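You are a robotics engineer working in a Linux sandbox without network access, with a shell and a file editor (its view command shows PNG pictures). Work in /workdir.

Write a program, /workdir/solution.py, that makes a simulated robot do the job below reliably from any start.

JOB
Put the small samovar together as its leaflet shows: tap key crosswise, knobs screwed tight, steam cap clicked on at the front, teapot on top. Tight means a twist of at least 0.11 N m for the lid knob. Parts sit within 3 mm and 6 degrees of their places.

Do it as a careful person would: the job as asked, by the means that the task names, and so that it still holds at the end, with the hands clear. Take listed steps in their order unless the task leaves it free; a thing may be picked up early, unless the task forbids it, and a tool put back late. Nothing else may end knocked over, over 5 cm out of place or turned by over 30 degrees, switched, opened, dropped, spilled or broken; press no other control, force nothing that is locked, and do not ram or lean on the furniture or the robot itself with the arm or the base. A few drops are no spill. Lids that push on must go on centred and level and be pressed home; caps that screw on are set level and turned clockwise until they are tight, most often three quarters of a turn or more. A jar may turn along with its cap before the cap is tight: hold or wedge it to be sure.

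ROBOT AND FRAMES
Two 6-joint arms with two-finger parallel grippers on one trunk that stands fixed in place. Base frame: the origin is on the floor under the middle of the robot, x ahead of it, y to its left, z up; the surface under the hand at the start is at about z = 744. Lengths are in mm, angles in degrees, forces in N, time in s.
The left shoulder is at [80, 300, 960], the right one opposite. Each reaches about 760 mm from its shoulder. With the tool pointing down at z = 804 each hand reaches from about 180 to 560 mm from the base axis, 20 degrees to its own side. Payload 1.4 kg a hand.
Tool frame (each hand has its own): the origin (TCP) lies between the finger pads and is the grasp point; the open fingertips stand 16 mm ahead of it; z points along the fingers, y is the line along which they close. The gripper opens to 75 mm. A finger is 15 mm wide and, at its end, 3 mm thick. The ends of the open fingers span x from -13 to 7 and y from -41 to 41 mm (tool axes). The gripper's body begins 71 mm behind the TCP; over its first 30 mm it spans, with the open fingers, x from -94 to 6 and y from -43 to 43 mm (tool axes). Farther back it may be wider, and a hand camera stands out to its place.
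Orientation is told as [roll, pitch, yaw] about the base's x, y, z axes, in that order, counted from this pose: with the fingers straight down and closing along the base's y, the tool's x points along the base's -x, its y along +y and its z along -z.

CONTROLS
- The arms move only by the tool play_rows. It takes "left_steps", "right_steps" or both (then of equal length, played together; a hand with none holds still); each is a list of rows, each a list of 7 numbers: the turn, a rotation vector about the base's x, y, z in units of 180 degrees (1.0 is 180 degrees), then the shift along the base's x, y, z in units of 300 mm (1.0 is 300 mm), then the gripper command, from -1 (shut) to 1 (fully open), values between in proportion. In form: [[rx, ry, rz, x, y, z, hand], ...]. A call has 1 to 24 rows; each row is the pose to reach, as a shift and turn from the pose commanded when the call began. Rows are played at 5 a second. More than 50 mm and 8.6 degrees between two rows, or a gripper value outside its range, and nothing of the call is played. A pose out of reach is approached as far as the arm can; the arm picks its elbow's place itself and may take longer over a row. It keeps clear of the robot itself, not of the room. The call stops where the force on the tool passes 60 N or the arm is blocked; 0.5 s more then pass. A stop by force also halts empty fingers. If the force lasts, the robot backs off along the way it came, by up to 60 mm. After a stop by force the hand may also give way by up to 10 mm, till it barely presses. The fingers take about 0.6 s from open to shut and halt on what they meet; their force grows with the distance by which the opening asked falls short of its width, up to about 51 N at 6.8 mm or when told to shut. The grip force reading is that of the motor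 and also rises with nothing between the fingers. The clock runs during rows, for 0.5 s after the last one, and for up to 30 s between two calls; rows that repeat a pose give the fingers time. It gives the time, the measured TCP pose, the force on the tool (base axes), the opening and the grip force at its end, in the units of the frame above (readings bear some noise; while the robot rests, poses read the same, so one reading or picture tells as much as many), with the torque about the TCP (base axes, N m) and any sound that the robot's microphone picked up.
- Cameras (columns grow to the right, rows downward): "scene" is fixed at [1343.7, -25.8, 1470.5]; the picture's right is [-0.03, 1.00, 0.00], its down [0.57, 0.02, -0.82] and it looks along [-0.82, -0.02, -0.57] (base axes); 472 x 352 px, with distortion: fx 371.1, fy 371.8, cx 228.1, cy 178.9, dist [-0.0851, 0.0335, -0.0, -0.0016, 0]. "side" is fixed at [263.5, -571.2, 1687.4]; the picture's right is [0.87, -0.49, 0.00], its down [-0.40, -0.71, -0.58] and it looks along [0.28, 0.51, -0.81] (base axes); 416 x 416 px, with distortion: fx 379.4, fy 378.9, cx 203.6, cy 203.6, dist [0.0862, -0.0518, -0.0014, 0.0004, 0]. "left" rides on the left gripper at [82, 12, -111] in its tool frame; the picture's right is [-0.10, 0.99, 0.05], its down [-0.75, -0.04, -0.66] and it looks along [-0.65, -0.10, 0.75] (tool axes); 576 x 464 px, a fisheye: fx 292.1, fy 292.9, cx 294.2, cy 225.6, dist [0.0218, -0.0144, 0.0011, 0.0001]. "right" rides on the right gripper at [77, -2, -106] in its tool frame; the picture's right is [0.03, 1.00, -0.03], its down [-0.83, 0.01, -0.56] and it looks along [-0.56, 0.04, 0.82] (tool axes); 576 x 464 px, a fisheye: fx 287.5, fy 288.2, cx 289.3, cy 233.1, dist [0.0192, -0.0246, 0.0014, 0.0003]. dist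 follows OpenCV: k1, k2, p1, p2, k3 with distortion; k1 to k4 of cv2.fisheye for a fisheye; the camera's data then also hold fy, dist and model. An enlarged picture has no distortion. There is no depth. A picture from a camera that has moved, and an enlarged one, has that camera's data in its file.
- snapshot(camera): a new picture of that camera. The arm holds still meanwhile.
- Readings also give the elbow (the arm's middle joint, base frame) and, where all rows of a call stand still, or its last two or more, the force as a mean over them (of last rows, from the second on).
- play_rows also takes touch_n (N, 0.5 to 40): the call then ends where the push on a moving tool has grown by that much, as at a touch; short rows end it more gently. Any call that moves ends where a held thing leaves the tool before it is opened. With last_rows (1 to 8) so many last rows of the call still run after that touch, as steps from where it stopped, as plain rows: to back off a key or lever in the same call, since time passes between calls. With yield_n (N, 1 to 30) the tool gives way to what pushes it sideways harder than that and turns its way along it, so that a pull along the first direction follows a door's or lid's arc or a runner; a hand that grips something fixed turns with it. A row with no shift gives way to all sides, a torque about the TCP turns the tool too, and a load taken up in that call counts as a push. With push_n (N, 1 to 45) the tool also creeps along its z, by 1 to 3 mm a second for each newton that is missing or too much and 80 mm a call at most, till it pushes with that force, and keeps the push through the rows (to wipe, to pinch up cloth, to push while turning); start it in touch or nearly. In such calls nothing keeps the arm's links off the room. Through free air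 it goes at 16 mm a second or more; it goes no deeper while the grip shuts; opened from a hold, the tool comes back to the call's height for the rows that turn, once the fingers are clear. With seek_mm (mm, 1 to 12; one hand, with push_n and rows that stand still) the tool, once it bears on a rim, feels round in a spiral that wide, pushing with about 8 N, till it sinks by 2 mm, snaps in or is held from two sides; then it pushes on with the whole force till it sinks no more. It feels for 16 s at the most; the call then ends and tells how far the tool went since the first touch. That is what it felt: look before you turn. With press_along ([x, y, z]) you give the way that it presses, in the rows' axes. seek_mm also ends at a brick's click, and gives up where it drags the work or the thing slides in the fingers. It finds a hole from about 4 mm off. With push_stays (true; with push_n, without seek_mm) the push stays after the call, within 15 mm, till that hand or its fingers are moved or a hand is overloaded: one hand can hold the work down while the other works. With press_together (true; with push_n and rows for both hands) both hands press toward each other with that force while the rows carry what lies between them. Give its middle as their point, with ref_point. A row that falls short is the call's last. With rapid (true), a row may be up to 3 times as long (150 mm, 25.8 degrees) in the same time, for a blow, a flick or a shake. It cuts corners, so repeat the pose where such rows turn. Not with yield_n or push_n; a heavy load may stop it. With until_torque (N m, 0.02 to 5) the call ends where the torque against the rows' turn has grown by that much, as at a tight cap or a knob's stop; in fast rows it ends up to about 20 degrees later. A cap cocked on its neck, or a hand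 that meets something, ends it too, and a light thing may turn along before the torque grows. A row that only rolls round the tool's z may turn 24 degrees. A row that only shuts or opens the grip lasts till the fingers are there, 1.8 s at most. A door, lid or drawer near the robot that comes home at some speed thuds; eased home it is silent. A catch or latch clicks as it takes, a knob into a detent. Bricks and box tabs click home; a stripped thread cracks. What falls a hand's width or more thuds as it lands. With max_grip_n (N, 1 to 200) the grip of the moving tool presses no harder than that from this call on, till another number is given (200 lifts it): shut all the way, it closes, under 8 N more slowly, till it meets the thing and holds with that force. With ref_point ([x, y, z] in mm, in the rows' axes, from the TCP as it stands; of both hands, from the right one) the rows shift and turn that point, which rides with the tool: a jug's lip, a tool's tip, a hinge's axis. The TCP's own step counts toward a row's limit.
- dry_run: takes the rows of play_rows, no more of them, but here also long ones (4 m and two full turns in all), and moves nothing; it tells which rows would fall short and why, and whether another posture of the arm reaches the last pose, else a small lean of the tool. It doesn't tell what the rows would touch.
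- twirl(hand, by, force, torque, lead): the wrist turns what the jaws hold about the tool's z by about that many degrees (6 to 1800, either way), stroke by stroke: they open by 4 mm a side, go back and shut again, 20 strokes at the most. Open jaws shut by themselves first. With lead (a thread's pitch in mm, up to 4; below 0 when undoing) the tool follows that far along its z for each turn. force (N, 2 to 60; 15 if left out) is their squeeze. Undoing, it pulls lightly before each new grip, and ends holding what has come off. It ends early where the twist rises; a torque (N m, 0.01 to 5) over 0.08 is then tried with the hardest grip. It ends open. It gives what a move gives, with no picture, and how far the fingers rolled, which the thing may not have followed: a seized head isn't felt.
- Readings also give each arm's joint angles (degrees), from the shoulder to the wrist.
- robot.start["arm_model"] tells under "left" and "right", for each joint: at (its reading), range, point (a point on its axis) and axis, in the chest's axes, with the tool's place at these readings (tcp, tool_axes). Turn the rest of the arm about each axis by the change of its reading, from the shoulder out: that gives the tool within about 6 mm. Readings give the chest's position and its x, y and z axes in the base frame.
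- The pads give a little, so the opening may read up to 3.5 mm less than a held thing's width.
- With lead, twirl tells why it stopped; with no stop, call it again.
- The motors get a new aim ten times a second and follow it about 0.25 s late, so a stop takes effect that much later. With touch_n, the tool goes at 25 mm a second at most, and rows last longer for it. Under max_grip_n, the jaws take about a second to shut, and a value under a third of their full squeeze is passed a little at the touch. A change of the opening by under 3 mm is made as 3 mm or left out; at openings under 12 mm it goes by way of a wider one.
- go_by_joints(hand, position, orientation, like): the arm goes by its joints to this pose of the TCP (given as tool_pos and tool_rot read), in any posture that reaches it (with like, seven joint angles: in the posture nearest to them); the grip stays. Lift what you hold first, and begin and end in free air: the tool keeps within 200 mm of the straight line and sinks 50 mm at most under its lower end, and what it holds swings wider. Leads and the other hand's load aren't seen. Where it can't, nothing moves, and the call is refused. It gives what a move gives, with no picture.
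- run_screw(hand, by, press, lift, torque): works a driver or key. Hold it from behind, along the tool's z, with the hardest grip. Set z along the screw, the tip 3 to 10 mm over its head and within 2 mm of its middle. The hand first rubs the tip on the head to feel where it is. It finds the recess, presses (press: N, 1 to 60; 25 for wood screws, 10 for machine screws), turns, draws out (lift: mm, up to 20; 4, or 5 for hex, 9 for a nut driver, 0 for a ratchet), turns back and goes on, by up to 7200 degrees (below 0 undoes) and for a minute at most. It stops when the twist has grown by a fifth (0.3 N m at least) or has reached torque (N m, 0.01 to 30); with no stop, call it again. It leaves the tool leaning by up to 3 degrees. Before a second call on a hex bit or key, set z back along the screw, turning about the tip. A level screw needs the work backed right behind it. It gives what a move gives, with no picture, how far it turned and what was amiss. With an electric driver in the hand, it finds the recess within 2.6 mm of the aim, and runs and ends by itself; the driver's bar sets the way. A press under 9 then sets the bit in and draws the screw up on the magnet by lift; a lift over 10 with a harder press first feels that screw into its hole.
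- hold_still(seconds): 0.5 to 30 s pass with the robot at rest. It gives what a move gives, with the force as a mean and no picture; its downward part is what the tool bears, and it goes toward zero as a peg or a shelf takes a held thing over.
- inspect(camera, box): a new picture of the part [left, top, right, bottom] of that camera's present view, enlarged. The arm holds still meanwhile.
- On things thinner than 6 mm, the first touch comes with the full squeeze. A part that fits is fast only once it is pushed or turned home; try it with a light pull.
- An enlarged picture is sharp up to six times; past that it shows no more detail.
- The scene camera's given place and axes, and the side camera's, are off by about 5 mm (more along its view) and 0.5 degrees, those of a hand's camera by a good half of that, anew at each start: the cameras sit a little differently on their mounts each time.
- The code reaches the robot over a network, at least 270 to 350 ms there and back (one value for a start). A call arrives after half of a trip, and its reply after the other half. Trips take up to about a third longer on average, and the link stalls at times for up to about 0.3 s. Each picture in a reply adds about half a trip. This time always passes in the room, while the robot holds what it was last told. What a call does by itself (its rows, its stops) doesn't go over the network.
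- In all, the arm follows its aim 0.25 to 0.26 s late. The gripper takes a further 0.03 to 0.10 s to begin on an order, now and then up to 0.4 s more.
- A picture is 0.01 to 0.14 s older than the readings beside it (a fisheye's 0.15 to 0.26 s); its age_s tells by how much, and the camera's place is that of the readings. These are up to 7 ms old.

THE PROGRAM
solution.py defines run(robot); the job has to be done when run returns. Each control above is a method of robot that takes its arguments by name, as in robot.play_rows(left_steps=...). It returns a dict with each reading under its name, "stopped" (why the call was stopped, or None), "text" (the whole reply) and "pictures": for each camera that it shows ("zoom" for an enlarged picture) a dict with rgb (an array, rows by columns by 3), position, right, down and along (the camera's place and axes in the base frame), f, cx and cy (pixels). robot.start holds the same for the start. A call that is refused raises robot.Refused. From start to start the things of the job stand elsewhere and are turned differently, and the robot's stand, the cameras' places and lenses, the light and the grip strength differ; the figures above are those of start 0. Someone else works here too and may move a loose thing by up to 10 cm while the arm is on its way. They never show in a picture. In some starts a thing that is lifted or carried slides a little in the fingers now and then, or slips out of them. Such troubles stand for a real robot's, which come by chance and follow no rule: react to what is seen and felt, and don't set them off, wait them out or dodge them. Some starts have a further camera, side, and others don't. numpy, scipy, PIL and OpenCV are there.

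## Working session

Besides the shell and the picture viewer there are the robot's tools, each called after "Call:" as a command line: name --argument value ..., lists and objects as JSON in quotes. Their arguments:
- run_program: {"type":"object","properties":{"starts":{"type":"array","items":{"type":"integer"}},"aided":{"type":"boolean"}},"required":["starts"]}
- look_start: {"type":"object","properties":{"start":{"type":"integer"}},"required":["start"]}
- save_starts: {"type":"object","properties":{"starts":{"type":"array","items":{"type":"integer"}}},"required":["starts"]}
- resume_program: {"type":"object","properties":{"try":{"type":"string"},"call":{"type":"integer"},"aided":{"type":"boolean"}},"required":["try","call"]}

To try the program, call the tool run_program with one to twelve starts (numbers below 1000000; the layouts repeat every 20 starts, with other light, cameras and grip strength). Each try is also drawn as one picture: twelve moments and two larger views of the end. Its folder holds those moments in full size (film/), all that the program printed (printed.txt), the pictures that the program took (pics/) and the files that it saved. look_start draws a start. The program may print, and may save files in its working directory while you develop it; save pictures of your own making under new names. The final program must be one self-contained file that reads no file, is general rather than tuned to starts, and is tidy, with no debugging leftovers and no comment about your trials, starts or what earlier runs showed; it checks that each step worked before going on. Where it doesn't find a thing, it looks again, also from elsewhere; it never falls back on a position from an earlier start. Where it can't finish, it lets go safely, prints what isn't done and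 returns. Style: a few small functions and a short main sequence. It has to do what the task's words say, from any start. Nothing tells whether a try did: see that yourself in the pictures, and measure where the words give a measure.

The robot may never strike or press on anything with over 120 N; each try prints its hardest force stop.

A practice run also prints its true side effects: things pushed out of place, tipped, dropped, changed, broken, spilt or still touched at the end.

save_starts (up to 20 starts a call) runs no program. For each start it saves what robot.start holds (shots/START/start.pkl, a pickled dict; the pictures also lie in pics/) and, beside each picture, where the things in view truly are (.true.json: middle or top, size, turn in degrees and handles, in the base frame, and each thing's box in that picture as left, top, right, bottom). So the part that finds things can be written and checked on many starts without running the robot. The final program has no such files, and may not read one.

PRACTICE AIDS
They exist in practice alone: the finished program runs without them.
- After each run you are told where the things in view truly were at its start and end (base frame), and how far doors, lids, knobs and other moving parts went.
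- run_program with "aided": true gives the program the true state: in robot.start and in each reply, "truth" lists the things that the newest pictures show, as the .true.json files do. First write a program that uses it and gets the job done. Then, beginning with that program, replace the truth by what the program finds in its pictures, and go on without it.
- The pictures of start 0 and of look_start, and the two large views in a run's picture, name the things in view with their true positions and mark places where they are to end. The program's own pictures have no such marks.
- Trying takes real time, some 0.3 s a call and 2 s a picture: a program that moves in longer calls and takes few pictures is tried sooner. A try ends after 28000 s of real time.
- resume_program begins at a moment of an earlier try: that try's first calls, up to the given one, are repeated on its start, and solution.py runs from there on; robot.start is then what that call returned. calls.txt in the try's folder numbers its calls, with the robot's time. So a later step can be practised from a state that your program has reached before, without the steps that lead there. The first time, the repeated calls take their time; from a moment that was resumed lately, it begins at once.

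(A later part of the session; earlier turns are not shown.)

Call:
run_program --starts '[31,35,20,24,29,38]' --aided true

```text
start 31: the program ran to its end; ended at 497 s after 203 calls; force stops 0; side effects: none; picture: runs/052_start31/film.png
truly, at the start (base frame, mm): small samovar middle [499.0, -144.0, 843.0], turned -106.0 degrees; tap key middle [377.0, 41.0, 781.0], turned 44.0 degrees; small samovar lid middle [544.0, 117.0, 768.0], turned -157.0 degrees; samovar crown middle [494.0, -345.0, 771.0], turned -59.0 degrees; spotted teapot middle [410.0, -407.0, 782.0], turned -92.0 degrees; spotted teapot lid middle [539.0, -448.0, 767.0], turned 148.0 degrees; lid knob middle [370.0, 199.0, 770.0], turned 131.0 degrees; lid knob middle [386.0, 136.0, 770.0], turned 93.0 degrees; steam cap middle [355.0, -326.0, 762.0], turned 34.0 degrees; samovar lid board middle [462.0, 102.0, 758.0], turned -103.0 degrees; teapot board middle [435.0, -395.0, 749.0], turned -86.0 degrees
truly, at the end (base frame, mm): small samovar middle [485.0, -119.0, 843.0], turned -109.0 degrees; tap key middle [377.0, 41.0, 781.0], turned 44.0 degrees; small samovar lid middle [515.0, -130.0, 904.0], turned -116.0 degrees; samovar crown middle [494.0, -345.0, 771.0], turned -59.0 degrees; spotted teapot middle [410.0, -407.0, 782.0], turned -92.0 degrees; spotted teapot lid middle [539.0, -448.0, 767.0], turned 148.0 degrees; lid knob middle [370.0, 199.0, 770.0], turned 131.0 degrees; lid knob middle [386.0, 136.0, 770.0], turned 93.0 degrees; steam cap middle [472.0, -109.0, 912.0], turned 5.0 degrees; orange t-shirt middle [516.0, -670.0, 775.0], its own corners (two of the hem, then the upper outer ends) [[520.0, -749.0, 745.0], [512.0, -677.0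, 745.0], [616.0, -622.0, 744.0], [439.0, -724.0, 744.0]], the middle of its top edge [540.0, -587.0, 748.0], 21% lying open; teapot board middle [435.0, -395.0, 749.0], turned -86.0 degrees
steam cap: the right arm has stopped short: stopped in row 6 (right hand): the arm was blocked (hand on something outside); the commanded pose is now the measured one
Not done: tap key, lid knob 1, lid knob 2, crown, teapot, teapot lid

start 35: the program ran to its end; ended at 444 s after 165 calls; force stops 0; side effects: none; picture: runs/052_start35/film.png
truly, at the start (base frame, mm): small samovar middle [435.0, 30.0, 848.0], turned -85.0 degrees; tap key middle [275.0, 298.0, 786.0], turned -109.0 degrees; small samovar lid middle [456.0, 344.0, 773.0], turned 109.0 degrees; samovar crown middle [498.0, -205.0, 776.0], turned -52.0 degrees; spotted teapot middle [387.0, -202.0, 787.0], turned -25.0 degrees; spotted teapot lid middle [304.0, -236.0, 772.0], turned 170.0 degrees; lid knob middle [274.0, 416.0, 775.0], turned -151.0 degrees; lid knob middle [283.0, 361.0, 775.0], turned -25.0 degrees; steam cap middle [303.0, -167.0, 767.0], turned 26.0 degrees; samovar lid board middle [380.0, 330.0, 763.0], turned -92.0 degrees; teapot board middle [412.0, -201.0, 754.0], turned -92.0 degrees; orange t-shirt middle [485.0, -494.0, 780.0], its own corners (two of the hem, then the upper outer ends) [[495.0, -572.0, 750.0], [482.0, -501.0, 750.0], [581.0, -438.0, 749.0], [412.0, -553.0, 749.0]], the middle of its top edge [503.0, -409.0, 753.0], 21% lying open; samovar leaflet middle [730.0, -116.0, 881.0], turned -74.0 degrees
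truly, at the end (base frame, mm): small samovar middle [435.0, 30.0, 848.0], turned -85.0 degrees; tap key middle [275.0, 298.0, 786.0], turned -109.0 degrees; small samovar lid middle [467.0, 33.0, 909.0], turned -86.0 degrees; samovar crown middle [498.0, -205.0, 776.0], turned -52.0 degrees; spotted teapot middle [387.0, -202.0, 787.0], turned -25.0 degrees; spotted teapot lid middle [304.0, -236.0, 772.0], turned 170.0 degrees; lid knob middle [274.0, 416.0, 775.0], turned -151.0 degrees; lid knob middle [283.0, 361.0, 775.0], turned -25.0 degrees; steam cap middle [419.0, 29.0, 917.0], turned 57.0 degrees; orange t-shirt middle [485.0, -494.0, 780.0], its own corners (two of the hem, then the upper outer ends) [[495.0, -572.0, 750.0], [482.0, -501.0, 750.0], [581.0, -438.0, 749.0], [412.0, -553.0, 749.0]], the middle of its top edge [503.0, -409.0, 753.0], 21% lying open
Not done: tap key, lid knob 1, lid knob 2, crown, teapot, teapot lid

start 20: the program ran to its end; ended at 595 s after 218 calls; force stops 0; side effects: none; picture: runs/052_start20/film.png
truly, at the start (base frame, mm): small samovar middle [527.0, -11.0, 843.0], turned -101.0 degrees; tap key middle [468.0, 226.0, 781.0], turned -64.0 degrees; small samovar lid middle [633.0, 226.0, 769.0], turned 46.0 degrees; samovar crown middle [596.0, -220.0, 772.0], turned 166.0 degrees; spotted teapot middle [445.0, -308.0, 783.0], turned 128.0 degrees; spotted teapot lid middle [536.0, -271.0, 768.0], turned 12.0 degrees; lid knob middle [537.0, 381.0, 764.0], turned 166.0 degrees; lid knob middle [503.0, 326.0, 764.0], turned 84.0 degrees; steam cap middle [367.0, -210.0, 762.0], turned 10.0 degrees; teapot board middle [466.0, -268.0, 750.0], turned -94.0 degrees; orange t-shirt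 middle [518.0, -563.0, 775.0], its own corners (two of the hem, then the upper outer ends) [[512.0, -642.0, 745.0], [514.0, -569.0, 745.0], [623.0, -529.0, 745.0], [434.0, -606.0, 745.0]], the middle of its top edge [553.0, -483.0, 749.0], 21% lying open
truly, at the end (base frame, mm): small samovar middle [501.0, -5.0, 843.0], turned -97.0 degrees; tap key middle [468.0, 226.0, 781.0], turned -64.0 degrees; small samovar lid middle [534.0, -9.0, 905.0], turned -92.0 degrees; samovar crown middle [596.0, -220.0, 772.0], turned 166.0 degrees; spotted teapot middle [445.0, -308.0, 783.0], turned 128.0 degrees; spotted teapot lid middle [536.0, -271.0, 768.0], turned 12.0 degrees; lid knob middle [536.0, 379.0, 764.0], turned -105.0 degrees; lid knob middle [500.0, 326.0, 764.0], turned 175.0 degrees; steam cap middle [486.0, -8.0, 912.0], turned 17.0 degrees; orange t-shirt middle [518.0, -563.0, 775.0], its own corners (two of the hem, then the upper outer ends) [[512.0, -642.0, 745.0], [514.0, -569.0, 745.0], [623.0, -529.0, 745.0], [434.0, -606.0, 745.0]], the middle of its top edge [553.0, -483.0, 749.0], 21% lying open
steam cap: the right arm has stopped short: stopped in row 7 (right hand): the arm was blocked (hand on something outside); the commanded pose is now the measured one
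Not done: tap key, lid knob 1, lid knob 2, crown, teapot, teapot lid

start 24: the program ran to its end; ended at 581 s after 232 calls; force stops 0; side effects: none; picture: runs/052_start24/film.png
truly, at the start (base frame, mm): small samovar middle [412.0, -231.0, 832.0], turned -101.0 degrees; tap key middle [315.0, 17.0, 772.0], turned -110.0 degrees; small samovar lid middle [461.0, 8.0, 758.0], turned -74.0 degrees; samovar crown middle [395.0, -426.0, 761.0], turned -163.0 degrees; spotted teapot middle [237.0, -468.0, 772.0], turned -39.0 degrees; spotted teapot lid middle [337.0, -542.0, 757.0], turned -96.0 degrees; lid knob middle [341.0, 126.0, 753.0], turned -49.0 degrees; lid knob middle [308.0, 65.0, 753.0], turned 78.0 degrees; steam cap middle [193.0, -379.0, 751.0], turned -151.0 degrees; teapot board middle [272.0, -463.0, 739.0], turned -109.0 degrees; samovar lid board middle [412.0, 47.0, 748.0], turned -106.0 degrees; samovar leaflet middle [652.0, -494.0, 866.0], turned -112.0 degrees
truly, at the end (base frame, mm): small samovar middle [409.0, -213.0, 832.0], turned -104.0 degrees; tap key middle [315.0, 17.0, 772.0], turned -110.0 degrees; small samovar lid middle [440.0, -221.0, 894.0], turned -103.0 degrees; samovar crown middle [395.0, -426.0, 761.0], turned -163.0 degrees; spotted teapot middle [237.0, -468.0, 772.0], turned -39.0 degrees; spotted teapot lid middle [337.0, -543.0, 757.0], turned -96.0 degrees; lid knob middle [343.0, 128.0, 753.0], turned 42.0 degrees; lid knob middle [306.0, 65.0, 753.0], turned 169.0 degrees; steam cap middle [394.0, -210.0, 902.0], turned -26.0 degrees; orange t-shirt middle [274.0, -757.0, 765.0], its own corners (two of the hem, then the upper outer ends) [[258.0, -835.0, 734.0], [269.0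, -763.0, 734.0], [382.0, -735.0, 734.0], [186.0, -790.0, 734.0]], the middle of its top edge [318.0, -682.0, 738.0], 21% lying open; teapot board middle [272.0, -463.0, 739.0], turned -109.0 degrees
steam cap: it has slipped out of the fingers
Not done: tap key, lid knob 1, lid knob 2, crown, teapot, teapot lid

start 29: the program ran to its end; ended at 571 s after 224 calls; force stops 0; side effects: none; picture: runs/052_start29/film.png
truly, at the start (base frame, mm): small samovar middle [391.0, -86.0, 830.0], turned 90.0 degrees; tap key middle [325.0, 96.0, 768.0], turned 100.0 degrees; small samovar lid middle [503.0, 169.0, 755.0], turned 69.0 degrees; samovar crown middle [404.0, -325.0, 758.0], turned -111.0 degrees; spotted teapot middle [276.0, -352.0, 769.0], turned -111.0 degrees; spotted teapot lid middle [396.0, -402.0, 754.0], turned -123.0 degrees; lid knob middle [348.0, 232.0, 751.0], turned -57.0 degrees; lid knob middle [334.0, 192.0, 757.0], turned -90.0 degrees; steam cap middle [221.0, -250.0, 749.0], turned 23.0 degrees; teapot board middle [296.0, -349.0, 736.0], turned -103.0 degrees; samovar lid board middle [424.0, 161.0, 745.0], turned -103.0 degrees
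truly, at the end (base frame, mm): small samovar middle [413.0, -68.0, 830.0], turned 88.0 degrees; tap key middle [325.0, 96.0, 768.0], turned 100.0 degrees; small samovar lid middle [380.0, -66.0, 891.0], turned 87.0 degrees; samovar crown middle [404.0, -325.0, 758.0], turned -111.0 degrees; spotted teapot middle [276.0, -352.0, 769.0], turned -111.0 degrees; spotted teapot lid middle [396.0, -402.0, 754.0], turned -123.0 degrees; lid knob middle [350.0, 233.0, 751.0], turned 31.0 degrees; lid knob middle [334.0, 192.0, 757.0], turned -90.0 degrees; steam cap middle [428.0, -69.0, 899.0], turned -69.0 degrees; orange t-shirt middle [300.0, -628.0, 762.0], its own corners (two of the hem, then the upper outer ends) [[287.0, -706.0, 732.0], [294.0, -634.0, 732.0], [407.0, -602.0, 731.0], [213.0, -664.0, 731.0]], the middle of its top edge [340.0, -551.0, 735.0], 21% lying open; teapot board middle [296.0, -349.0, 736.0], turned -103.0 degrees
steam cap: it has slipped out of the fingers
Not done: tap key, lid knob 1, lid knob 2, crown, teapot, teapot lid

start 38: the program ran to its end; ended at 492 s after 194 calls; force stops 0; side effects: none; picture: runs/052_start38/film.png
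truly, at the start (base frame, mm): small samovar middle [393.0, -68.0, 846.0], turned -113.0 degrees; tap key middle [275.0, 116.0, 785.0], turned -54.0 degrees; small samovar lid middle [454.0, 223.0, 771.0], turned -164.0 degrees; samovar crown middle [418.0, -240.0, 774.0], turned 73.0 degrees; spotted teapot middle [327.0, -355.0, 785.0], turned 147.0 degrees; spotted teapot lid middle [447.0, -334.0, 770.0], turned -23.0 degrees; lid knob middle [253.0, 252.0, 773.0], turned 174.0 degrees; lid knob middle [273.0, 183.0, 773.0], turned 134.0 degrees; steam cap middle [268.0, -228.0, 765.0], turned 54.0 degrees; teapot board middle [358.0, -314.0, 752.0], turned -88.0 degrees; samovar lid board middle [353.0, 181.0, 761.0], turned -83.0 degrees; samovar leaflet middle [685.0, -302.0, 879.0], turned -81.0 degrees; orange t-shirt middle [411.0, -601.0, 778.0], its own corners (two of the hem, then the upper outer ends) [[414.0, -680.0, 748.0], [407.0, -607.0, 748.0], [511.0, -554.0, 747.0], [333.0, -653.0, 747.0]], the middle of its top edge [436.0, -518.0, 751.0], 21% lying open
truly, at the end (base frame, mm): small samovar middle [391.0, -42.0, 846.0], turned -115.0 degrees; tap key middle [275.0, 116.0, 785.0], turned -54.0 degrees; small samovar lid middle [420.0, -57.0, 907.0], turned -113.0 degrees; samovar crown middle [418.0, -240.0, 774.0], turned 73.0 degrees; spotted teapot middle [327.0, -355.0, 785.0], turned 147.0 degrees; spotted teapot lid middle [447.0, -334.0, 770.0], turned -23.0 degrees; lid knob middle [253.0, 252.0, 773.0], turned 174.0 degrees; lid knob middle [273.0, 183.0, 773.0], turned 134.0 degrees; steam cap middle [375.0, -38.0, 915.0], turned 117.0 degrees; orange t-shirt middle [411.0, -601.0, 778.0], its own corners (two of the hem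, then the upper outer ends) [[414.0, -680.0, 748.0], [407.0, -607.0, 748.0], [511.0, -554.0, 747.0], [333.0, -653.0, 747.0]], the middle of its top edge [436.0, -518.0, 751.0], 21% lying open; teapot board middle [358.0, -314.0, 752.0], turned -88.0 degrees
steam cap: the right arm has stopped short: stopped in row 6 (right hand): the arm was blocked (hand on something outside); the commanded pose is now the measured one
Not done: tap key, lid knob 1, lid knob 2, crown, teapot, teapot lid
```

```bash
cd /workdir && ls && ls src dev tools && wc -l src/*.py && cat tools/tr.sh && cat dev/r7.py
```

```text
dev
pics
runs
shots
solution.py
src
start0
tools
dev:
__pycache__
b_dev_old.py
bias2.py
bundle.py
cal2.py
cal3.py
calib.py
core.py
cp.py
cpb.py
ed.py
geo.py
lib.py
mkcp.py
models.py
params.json
params_029.json
params_030.json
proxy.py
r1.py
r2.py
r3.py
r4.py
r5.py
r6.py
r7.py
replay.py
rig.py
t_board.py
t_dark.py
t_find.py
t_hold.py
t_key.py
t_key1.py
t_lying.py
t_plan.py
t_pot.py
t_rail.py
t_slack.py
t_stiff.py
t_surv.py
t_survey.py
t_tmp.py
t_trunk.py
truth.py
vis.py

src:
a_geometry.py
b_models.py
c_vision.py
d_arm.py
e_world.py
f_plan.py
g_sight.py
h_steps.py

tools:
bias.py
build.sh
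centring.py
fits.py
knobs.py
lags.py
matches.py
mon.sh
mont.py
moved.py
offs.py
pp.py
presses.py
ramp.py
raw.py
slides.py
steps.py
sync.py
texts.py
tight.py
tight2.py
tr.sh
track.py
wound.py
   272 src/a_geometry.py
    66 src/b_models.py
   292 src/c_vision.py
   235 src/d_arm.py
   205 src/e_world.py
   303 src/f_plan.py
   196 src/g_sight.py
   487 src/h_steps.py
  2056 total
#!/bin/bash
# tr.sh run from to [grep]
awk -v a=$2 -v b=$3 '$1>=a && $1<=b' /workdir/runs/${1/_/_start}/trace.txt | grep -E "${4:-.}" | sed 's/  */ /g; s/ slack \[[^]]*\]//; s/ sag \[[^]]*\]//; s/ t0//g' | cut -c1-${5:-170}
_rows=Arm.play
def play2(s,aims,**o):
    try: _rows(s,aims,**o)
    finally:
        if RIG.pressing and s.held:
            if RIG.p0 is None: RIG.p0=s.pose
            log('PRESS want',fmt(s.push),'F',fmt(s.reply[s.hand+'_force']),'M',fmt(100*np.array(s.reply[s.hand+'_moment'])),'dev',fmt(gap(RIG.p0,s.pose)),'aim',fmt(gap(s.read,s.aim)),truths('steam cap','small samovar lid','small samovar'),'J',fmt(s.reply[s.hand+'_joint angles']),s.sounds[-1:])
Arm.play=play2; RIG.pressing=False
_press=press_home
def press_home(b,c):
    RIG.pressing,RIG.p0=True,None
    try: return _press(b,c)
    finally: RIG.pressing=False
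def run(robot):
    b,_=begin(robot); RIG.patience=1
    try:
        for a in b.arms: make_way(a)
        survey(b)
        persist(b,b.lid)
        for k in (*b.knobs,b.key): k.pose,k.seated=k.goal,True
        for t in b.parts[4:LAST]: persist(b,t)
    except (Trouble,robot.Refused) as e: print('Giving up',e)
    except Exception: log(traceback.format_exc()); raise
    finish(b)
LAST=6
LAST=5
_steady=steady
def steady(b,t,p):
    if t is not b.cap: _steady(b,t,p)
_ph2=press_home
def press_home(b,c):
    c.presses=max(c.presses,1)
    return _ph2(b,c)
Bench.clicked=property(lambda s: s.sounds[-1:]==['snap'] and not any(0<norm(a.push)<38 for a in s.arms if a.held is s.cap))
```

```bash
cd /workdir && cat src/h_steps.py
```

```text
# ---------------------------------------------------------------- handling

TIGHT = 0.11  # N m


def parking(arm):
    return aimed(65 * arm.side, 25, [230, 630 * arm.side, 1060])


def make_way(arm):
    """Takes an arm from its starting pose up and out of the cameras' view."""
    up = aimed(heading(arm.pose[:3, 3] - arm.base), 25, [*arm.pose[:2, 3], 1060])
    arm.follow(glide([arm.pose, up, aimed(30 * arm.side, 25, [370, 480 * arm.side, 1060]), parking(arm)], arm.base), 45)


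def travel(bench, arm, goal):
    """Takes a hand to a goal by a clear way."""
    arm.follow(route(bench, arm, goal), 40)


def parked(arm):
    return norm(gap(arm.pose, parking(arm))[:3]) < 60


def park(bench, arm):
    if not parked(arm):
        travel(bench, arm, parking(arm))


def overlook(bench, arm, turn):
    """Takes a hand to where its camera has the whole samovar in view."""
    base = bench.body.pose[:3, 3]
    bearing = heading(base - arm.base) + turn
    tools = np.array([aimed(bearing, 35, base + rot(bearing * UP) @ [-back, 0, 290]) for back in range(120, 400, 10)])
    travel(bench, arm, tools[np.minimum(posture(arm.base, tools)[0], 6).argmax()])


def get_bearings(bench, arm):
    """Learns an arm's errors from two looks at the samovar, before it goes near anything."""
    for turn in (25, -20):
        overlook(bench, arm, turn)
        if arm.finger_match < 0.33:
            arm.find_fingers()
        if see(bench, arm, bench.body, 45, 85 if bench.key.done else 180).match > FAIR:
            arm.knows_errors = True


def clasp(arm, thing, tool, width):
    """Shuts the fingers on a thing, at a tool pose close by. Gives the thing's pose in the tool's frame."""
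    if not arm.settle(tool, 1.0):
        raise Trouble("the fingers have met something")
    hold, arm.width = inv(arm.pose) @ thing.pose, width
    arm.set_grip(0, max_grip_n=thing.squeeze)
    if abs(arm.opening + 1.5 - width) > 3.5:
        raise Trouble(f"the fingers have missed the {thing.name}")
    return hold


def take_hold(arm, thing, tool, width):
    arm.hold = clasp(arm, thing, tool, width)
    arm.held = thing


def straddle(arm, thing, tool, width):
    """Lays the fingers, some way apart, onto a thing."""
    arm.set_grip(width, max_grip_n=thing.squeeze)
    if not arm.settle(raised(tool, 4), 1.0):
        raise Trouble("the fingers have met something")
    arm.creep(raised(tool, -1))
    arm.held, arm.hold, arm.width = thing, inv(tool) @ thing.pose, width


def lookout(bench, place):
    """The arm and the tool pose that give the clearest view of a place on the table."""
    options, obstacles = [], bench.obstacles(with_boards=False)
    for arm in bench.arms:
        tools = np.array([aimed(heading(place - arm.base) + turn, lean, place) @ shift(-18, 0, -172)
                          for turn in range(-80, 81, 20) for lean in range(-30, 51, 10)])
        sight = place + np.linspace(0.15, 0.9, 12)[:, None] * ((tools @ arm.mount)[:, None, :3, 3] - place)
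        room = np.minimum(posture(arm.base, tools)[0], clearance(bench, arm, tools, WIDE_OPEN, obstacles)[:, 0] - 15)
        merit = room + 0.3 * distance_of(sight, np.zeros(12), obstacles) - 20 * tools[:, 2, 2] - norm(place - arm.base) / 50
        options += [(m, arm, tool) for m, tool in zip(merit[room > 4], tools[room > 4])]
    return max(options, key=lambda option: option[0], default=(0, None, None))[1:]


def call_up(bench, arm):
    """Gets an arm ready for work, and the other one out of its way."""
    if not bench.other(arm).claim:
        park(bench, bench.other(arm))
    if not arm.knows_errors:
        get_bearings(bench, arm)


def seek(bench, thing):
    """Looks for a missing part with the hands' cameras, in the likeliest places first."""
    hints = [*thing.last_near, thing.home.pose[:3, 3]]
    places = [np.r_[hints[0][:2] + [x, y], bench.level] for x in range(-360, 361, 120) for y in range(-600, 601, 120)]
    places.sort(key=lambda place: min(norm((place - hint)[:2]) for hint in hints))
    places = [p for p in places if 170 < p[0] < 720 and norm((p - bench.body.pose[:3, 3])[:2]) > 45]
    for place in bench.ledges(thing) + places[:14]:
        arm, tool = lookout(bench, place)
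        if arm:
            call_up(bench, arm)
            travel(bench, arm, tool)
            if find_nearby(bench, arm, thing, place, 90):
                return
    raise Trouble("it is nowhere to be seen")


def make_out(bench, arm, thing, reach):
    """Finds a thing with the camera of a hand that has come for it."""
    if thing is bench.body:
        spot(bench, arm, thing, reach, 25)
    elif thing.seated:
        misfit(bench, arm, thing, reach)
    elif see(bench, arm, thing, reach, 180).match < FAIR:
        if not any(find_nearby(bench, arm, thing, thing.centre, wider) for wider in (45, 120)):
            thing.not_at.append(thing.centre)
            thing.lose(thing.centre)
            raise Trouble("it is not where it was")
    thing.sure = True


def misfit(bench, arm, thing, reach=15.0):
    """Looks at a seated part and at what it sits on. Gives the angle by which it is turned from its place."""
    for at_parent, at_thing in [((reach, 25), (6, 25)), ((45, 85), (35, 180))][not thing.sure:]:
        spot(bench, arm, thing.parent, *at_parent)
        if see(bench, arm, thing, *at_thing, anchor=False).match > FAIR:
            break
    else:
        if not (thing.sure or thing.done or thing.tight):
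            thing.lose(thing.centre)
        thing.sure = False
        raise Trouble("it is not to be seen on its seat")
    error, fast = gap(thing.goal, thing.pose), thing.done or thing.tight or thing.fastens and thing.sure
    thing.sure = True
    if norm(error[:3]) > 6 + thing.rest * thing.fastens and not fast:
        thing.seated = False
        raise Trouble("it does not sit in its place")
    return wrap(error[5], thing.period) if thing.period else 0


def visit(bench, thing, planner):
    """Brings a hand, with open fingers, to where it sees the grasp that a planner picks. Gives the planner's move."""
    move = planner(bench, thing)
    if move.cost > 50:
        raise OutOfReach(f"no grasp of the {thing.name} is in reach")
    call_up(bench, move.arm)
    travel(bench, move.arm, vantage(thing.pose @ move.grasp, move.width))
    move.arm.set_grip(move.width + PLAY)
    return move


def approach(bench, thing, planner):
    """Brings a hand just short of the grasp that a planner picks. Gives the planner's move."""
    for reach in (25, 15, 15, 15, 15):
        expected, move = thing.pose, visit(bench, thing, planner)
        arm = move.arm
        make_out(bench, arm, thing, reach)
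        tools = np.array([thing.pose @ move.grasp])
        room = min(posture(arm.base, tools)[0][0], clearance(bench, arm, tools, arm.grip, [])[0, 0] + 6)
        if norm(gap(expected, thing.pose)) < 5 and room > 1:
            break
    else:
        raise Trouble("it does not lie still")
    travel(bench, arm, backed_off(thing.pose @ move.grasp, move.width, 26))
    arm.settle(backed_off(thing.pose @ move.grasp, move.width, 22), 2.0)
    if see(bench, arm, thing).match < FAIR:
        raise Trouble("it is not to be seen from close by")
    arm.creep(backed_off(thing.pose @ move.grasp, move.width, 20))
    return move


def pick(bench, thing):
    """Takes a part up for its next move, and gives that move."""
    move = approach(bench, thing, plan)
    take_hold(move.arm, thing, thing.pose @ move.grasp, move.width)
    thing.seated = False
    move.arm.move(raised(move.arm.pose, 32))
    see_held(bench, move.arm, 6)
    return move


def let_go(arm):
    """Takes back any push and opens the fingers."""
    if arm.held and not arm.held.seated:
        arm.held.pose = arm.pose @ arm.hold
    arm.held, arm.claim = None, []
    arm.ease()
    arm.set_grip(arm.width + PLAY)


def release(arm):
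    """Lets go and draws the hand back."""
    if arm.held or arm.grip == 0:
        let_go(arm)
    arm.creep(arm.pose, backed_off(arm.pose, arm.width, 30), vantage(arm.pose, arm.width))


def set_down(bench, arm, goals):
    """Sets the held thing down at the easiest of some poses."""
    _, goal = min((placing(bench, arm, T, 30, {0: 0}) for T in goals or [arm.held.pose]), key=lambda option: option[0])
    travel(bench, arm, raised(goal, 25) @ inv(arm.hold))
    see_held(bench, arm, 6)
    arm.settle(raised(goal, 10) @ inv(arm.hold), 1.2)
    arm.lower(goal @ inv(arm.hold), 12)
    release(arm)


def line_up(bench, arm):
    """Brings the held part just over its seat. Gives the pose that it is to have there."""
    thing = arm.held
    turn = inv(thing.goal) @ seating(bench, arm)[1]

    def over(height):
        return raised(thing.goal @ turn, thing.depth + height) @ inv(arm.hold)

    travel(bench, arm, over(30))
    for reach, turns in [(20, 30)] + 3 * [(5, 0)]:
        if see_held(bench, arm, 8).match < FAIR and see_held(bench, arm, 15).match < FAIR:
            raise Trouble("it is not to be seen between the fingers")
        spot(bench, arm, thing.parent, reach, turns, (thing.goal[:3, 3] + thing.depth * UP, 35))
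        in_line = reach == 5 and norm(gap(arm.pose, over(7))[:2]) < 2.5
        arm.settle(over(7), 0.7 if in_line else 1.2)
        if in_line:
            break
    return thing.goal @ turn


def sink(arm, tool):
    """Lowers the held part till the tool is at a pose, rubbing it round where it is held up. Gives the height left."""
    left, before = arm.lower(tool), np.inf
    while 2.5 < left < before - 1.5:
        arm.rub(raised(tool, left), 2.5)
        left, before = gap(tool, arm.pose)[2], left
        if left < before - 1.5:
            left = arm.lower(tool)
    if left < 4 and not arm.held.loose_fit:
        arm.rub(tool, 0)
    return gap(tool, arm.pose)[2]


def insert(bench, arm):
    """Sets the held part into its seat, as far as it goes without force."""
    thing = arm.held
    for attempt, distance in enumerate((0, 0, 1.5, 1.5, 1.5, 2.5, 2.5, 2.5)):
        aside = shift(*(rot(137.5 * attempt * UP) @ [distance, 0, 0]))
        goal = raised(line_up(bench, arm), thing.rest)
        left = sink(arm, aside @ goal @ inv(arm.hold))
        if left < 2.5:
            thing.pose, thing.seated = goal, True
            return
        arm.move(raised(arm.pose, max(thing.depth - thing.rest - left, 0) + 14))
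    raise Trouble("it does not go into its seat")


def seat(bench, thing):
    """Takes a loose part to its seat, by way of stopovers if need be. Gives the arm that has set it there."""
    if thing.pose is None:
        seek(bench, thing)
    arm = bench.holder(thing)
    if arm and seating(bench, arm)[0] > 30:
        set_down(bench, arm, stopovers(bench, thing))
    for _ in range(4):
        if not bench.holder(thing):
            move = pick(bench, thing)
            if move.stopover is not None:
                set_down(bench, move.arm, [move.stopover])
    arm = bench.holder(thing)
    if not arm:
        raise Trouble("no grasp suits its seat")
    insert(bench, arm)
    release(arm)
    return arm


def steady(bench, part, planner):
    """Has one hand hold the samovar by a handle, for the other one to work at a part."""
    move = approach(bench, bench.body, partial(plan_hold, part=part, planner=planner))
    tool = bench.body.pose @ move.grasp
    clasp(move.arm, bench.body, tool, move.width)
    move.arm.claim = [tool, vantage(tool, move.width)]


def draw_closer(bench, near_enough):
    """Slides the samovar by a handle toward where the hands reach it best, if it is far from there."""
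    if norm(bench.body.pose[:2, 3] - HANDY) > near_enough:
        move = approach(bench, bench.body, plan_drag)
        hold = clasp(move.arm, bench.body, bench.body.pose @ move.grasp, move.width)
        move.arm.creep(move.stopover @ inv(hold))
        bench.update(bench.body, move.stopover)
        release(move.arm)


def stroke(bench, arm, sweep, drift):
    """Turns the held knob clockwise and leads it back by its drift. Near the thread's end it goes in short steps and
    braces the lid against turning along. Tells whether the twist has stayed well over TIGHT."""
    knob, start = arm.held, arm.pose
    angle, excess, last = 0, 0.0, knob.turned >= FREE_THREAD
    brace, against = 1.0 * last, unit(np.cross(UP, knob.centre - bench.lid.centre))
    while angle < sweep + 12 * (excess > 0):
        step = sweep if not last else 2 if excess else 6
        path = [shift(*(-drift * a / sweep)) @ about(knob.centre, -a * UP) @ start for a in range(angle, angle + step + 1, 2)]
        arm.creep(*path, push=steadying(bench, knob, 7) + brace * against)
        angle, knob.turned = angle + step, knob.turned + step
        brace = np.clip(brace + 0.25 * gap(arm.pose, path[-1])[:3] @ against, -2, 6)
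        excess = max(excess + arm.twist - 1.5 * TIGHT, 0) * last
        if excess > 0.15:
            return True
    return False


def wind(bench, knob, end):
    """Turns a knob on its stud, stroke by stroke, till it is tight or has turned by end degrees in all. Gives the arm."""
    move = approach(bench, knob, plan_strokes)
    arm, place = move.arm, knob.centre
    while True:
        take_hold(arm, knob, knob.pose @ move.grasp, move.width)
        knob.tight = stroke(bench, arm, min(move.sweep, end - knob.turned), (knob.centre - place)[:2])
        if knob.tight or knob.turned >= end:
            release(arm)
            return arm
        let_go(arm)
        arm.follow([about(knob.centre, -a * UP) @ knob.pose @ move.grasp for a in range(move.sweep, -1, -5)], 9)
        if see(bench, arm, knob, anchor=False).match < FAIR:
            raise Trouble("it is not to be seen on its stud")


def screw_tight(bench, knob):
    """Runs a knob down its stud, then tightens it. Gives the arm."""
    if knob.turned < FREE_THREAD:
        wind(bench, knob, FREE_THREAD)
    steady(bench, knob, plan_strokes)
    arm = wind(bench, knob, knob.turned + FREE_THREAD)
    if not knob.tight:
        knob.sure = False
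        raise Trouble("it does not come tight")
    knob.pose = knob.goal
    return arm


def press_home(bench, cap):
    """Presses the steam cap onto its vent, harder and harder till it clicks. Gives the arm.

    The grip slackens along with the push, so that the fingers cannot prise the cap off again.
    """
    if cap.presses:
        draw_closer(bench, 80)
    steady(bench, cap, plan_press)
    move = approach(bench, cap, plan_press)
    arm, engage = move.arm, straddle if move.width == ASTRIDE else take_hold
    engage(arm, cap, cap.pose @ move.grasp, move.width)
    tool, force, cap.presses = raised(arm.pose, -2), 0, cap.presses + 1
    while force < 8 or not bench.clicked and force < 60 and arm.load < 46:
        force += 4
        arm.play(arm.rows([tool], 4, steadying(bench, cap, force)))
    for force in range(force - 4, -1, -4):
        arm.play(arm.rows([tool], 4, steadying(bench, cap, force)), max_grip_n=force + 4)
    release(arm)
    if not bench.clicked:
        raise Trouble("it has not clicked on")
    cap.pose = cap.goal
    return arm


def straighten(bench, thing, turn):
    """Turns a seated part about its axis. Any but the key is raised a little for that, and centred. Gives the arm."""
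    lifted = thing is not bench.key
    step = np.r_[gap(thing.pose, thing.goal)[:2] * lifted, 0, 0, 0, turn]
    move = approach(bench, thing, partial(plan_turn, turn=turn))
    arm, start = move.arm, raised(thing.pose, 1.5 * lifted)
    take_hold(arm, thing, thing.pose @ move.grasp, move.width)
    if thing.loose_fit:
        see_held(bench, arm)
    path = [moved(start, share * step) @ inv(arm.hold) for share in np.linspace(0, 1, 8)]
    arm.creep(*path)
    arm.settle(path[-1], 0.7 if thing.loose_fit else 1.0)
    bench.update(thing, moved(thing.pose, step))
    release(arm)
    return arm


def sweep_round(bench, key):
    """Turns the seated key farther than a hand can turn with it: one finger pushes a wing along. Gives the arm."""
    move = approach(bench, key, plan_sweep)
    arm, tool, wing = move.arm, key.pose @ move.grasp, key.pose[:3, 0]
    across, ahead = tool[:3, 1], np.cross(tool[:3, 1], UP)
    aside = -7.5 * across * np.sign(across @ (wing * (wing @ ahead) + 0.3 * bench.body.pose[:3, 1]))
    start = shift(*(aside - 26 * ahead)) @ tool
    arm.creep(raised(start, 20))
    arm.set_grip(25)
    arm.settle(start, 1.0)
    arm.creep(shift(*(aside + 4 * ahead)) @ tool)
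    key.pose = key.pose @ spin(gap(key.pose, key.goal)[5])
    take_hold(arm, key, tool, 6)
    release(arm)
    return arm


def check_seat(bench, arm, thing):
    """Makes sure that a part sits in its place, and sets it straight if need be."""
    leeway = 1.2 if thing.done else 1.0
    for _ in range(9):
        if thing is bench.pot:
            overlook(bench, arm, 0)
        turn = misfit(bench, arm, thing)
        if max(abs(turn) / thing.turn_tolerance, norm(gap(thing.goal, thing.pose)[:2]) / thing.shift_tolerance) < leeway:
            if not thing.loose_fit:
                bench.update(thing, thing.goal @ spin(turn))
            return
        leeway = min(leeway + 0.15 * (abs(turn) < 15), 1.45)
        far_off = thing is bench.key and abs(turn) > 45
        arm = sweep_round(bench, thing) if far_off else straighten(bench, thing, -np.clip(turn, -35, 35))
    raise Trouble("it does not sit straight")


def install(bench, thing):
    """Puts a part in its place, makes it fast and checks it."""
    arm = None if thing.seated else seat(bench, thing)
    if thing in bench.knobs and not thing.tight:
        arm = screw_tight(bench, thing)
    if thing is bench.cap and not bench.clicked:
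        arm = press_home(bench, thing)
    check_seat(bench, arm or visit(bench, thing, plan_turn).arm, thing)
    for part in thing.disturbs:
        check_seat(bench, visit(bench, part, plan_turn).arm, part)
    for arm in bench.arms:
        if arm.claim:
            release(arm)


def withdraw(bench, arm):
    """Frees a hand from what it is at, and takes it out of the way."""
    for attempt in range(5):
        with contextlib.suppress(Trouble, bench.robot.Refused):
            if parked(arm):
                return arm.find_aim()
            if attempt % 2 or arm.held and not arm.held.seated:
                arm.move(raised(arm.pose, arm.held.depth + 15 if arm.held else 40))
            elif arm.held or arm.grip == 0 or clearance(bench, arm, arm.pose[None], arm.opening, bench.obstacles())[0, 0] < 12:
                release(arm)
            park(bench, arm)


def persist(bench, thing):
    """Installs a part. After any trouble the hands withdraw, and everything is looked for anew."""
    too_far = False
    while not thing.done:
        try:
            if too_far:
                draw_closer(bench, 150)
            install(bench, thing)
            thing.done = True
        except (Trouble, bench.robot.Refused) as trouble:
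            print(f"{thing.name}: {trouble}")
            thing.failures, too_far = thing.failures + 1, isinstance(trouble, OutOfReach)
            if thing.failures > 6:
                raise
            for arm in sorted(bench.arms, key=lambda arm: len(arm.claim)):
                withdraw(bench, arm)
            survey(bench)


def finish(bench):
    """Puts back what a hand still holds, takes the hands clear and tells what is not done."""
    for arm in bench.arms:
        with contextlib.suppress(Trouble, bench.robot.Refused):
            if arm.held and not arm.held.seated:
                set_down(bench, arm, stopovers(bench, arm.held))
        withdraw(bench, arm)
    missing = [thing.name for thing in bench.parts if not thing.done]
    print("Not done: " + ", ".join(missing) if missing else "The samovar is put together.")


def run(robot):
    bench = Bench(robot)
    try:
        for arm in bench.arms:
            make_way(arm)
        survey(bench)
        for thing in bench.parts:
            persist(bench, thing)
    except (Trouble, robot.Refused) as trouble:
        print(f"Giving up: {trouble}")
    finish(bench)
```

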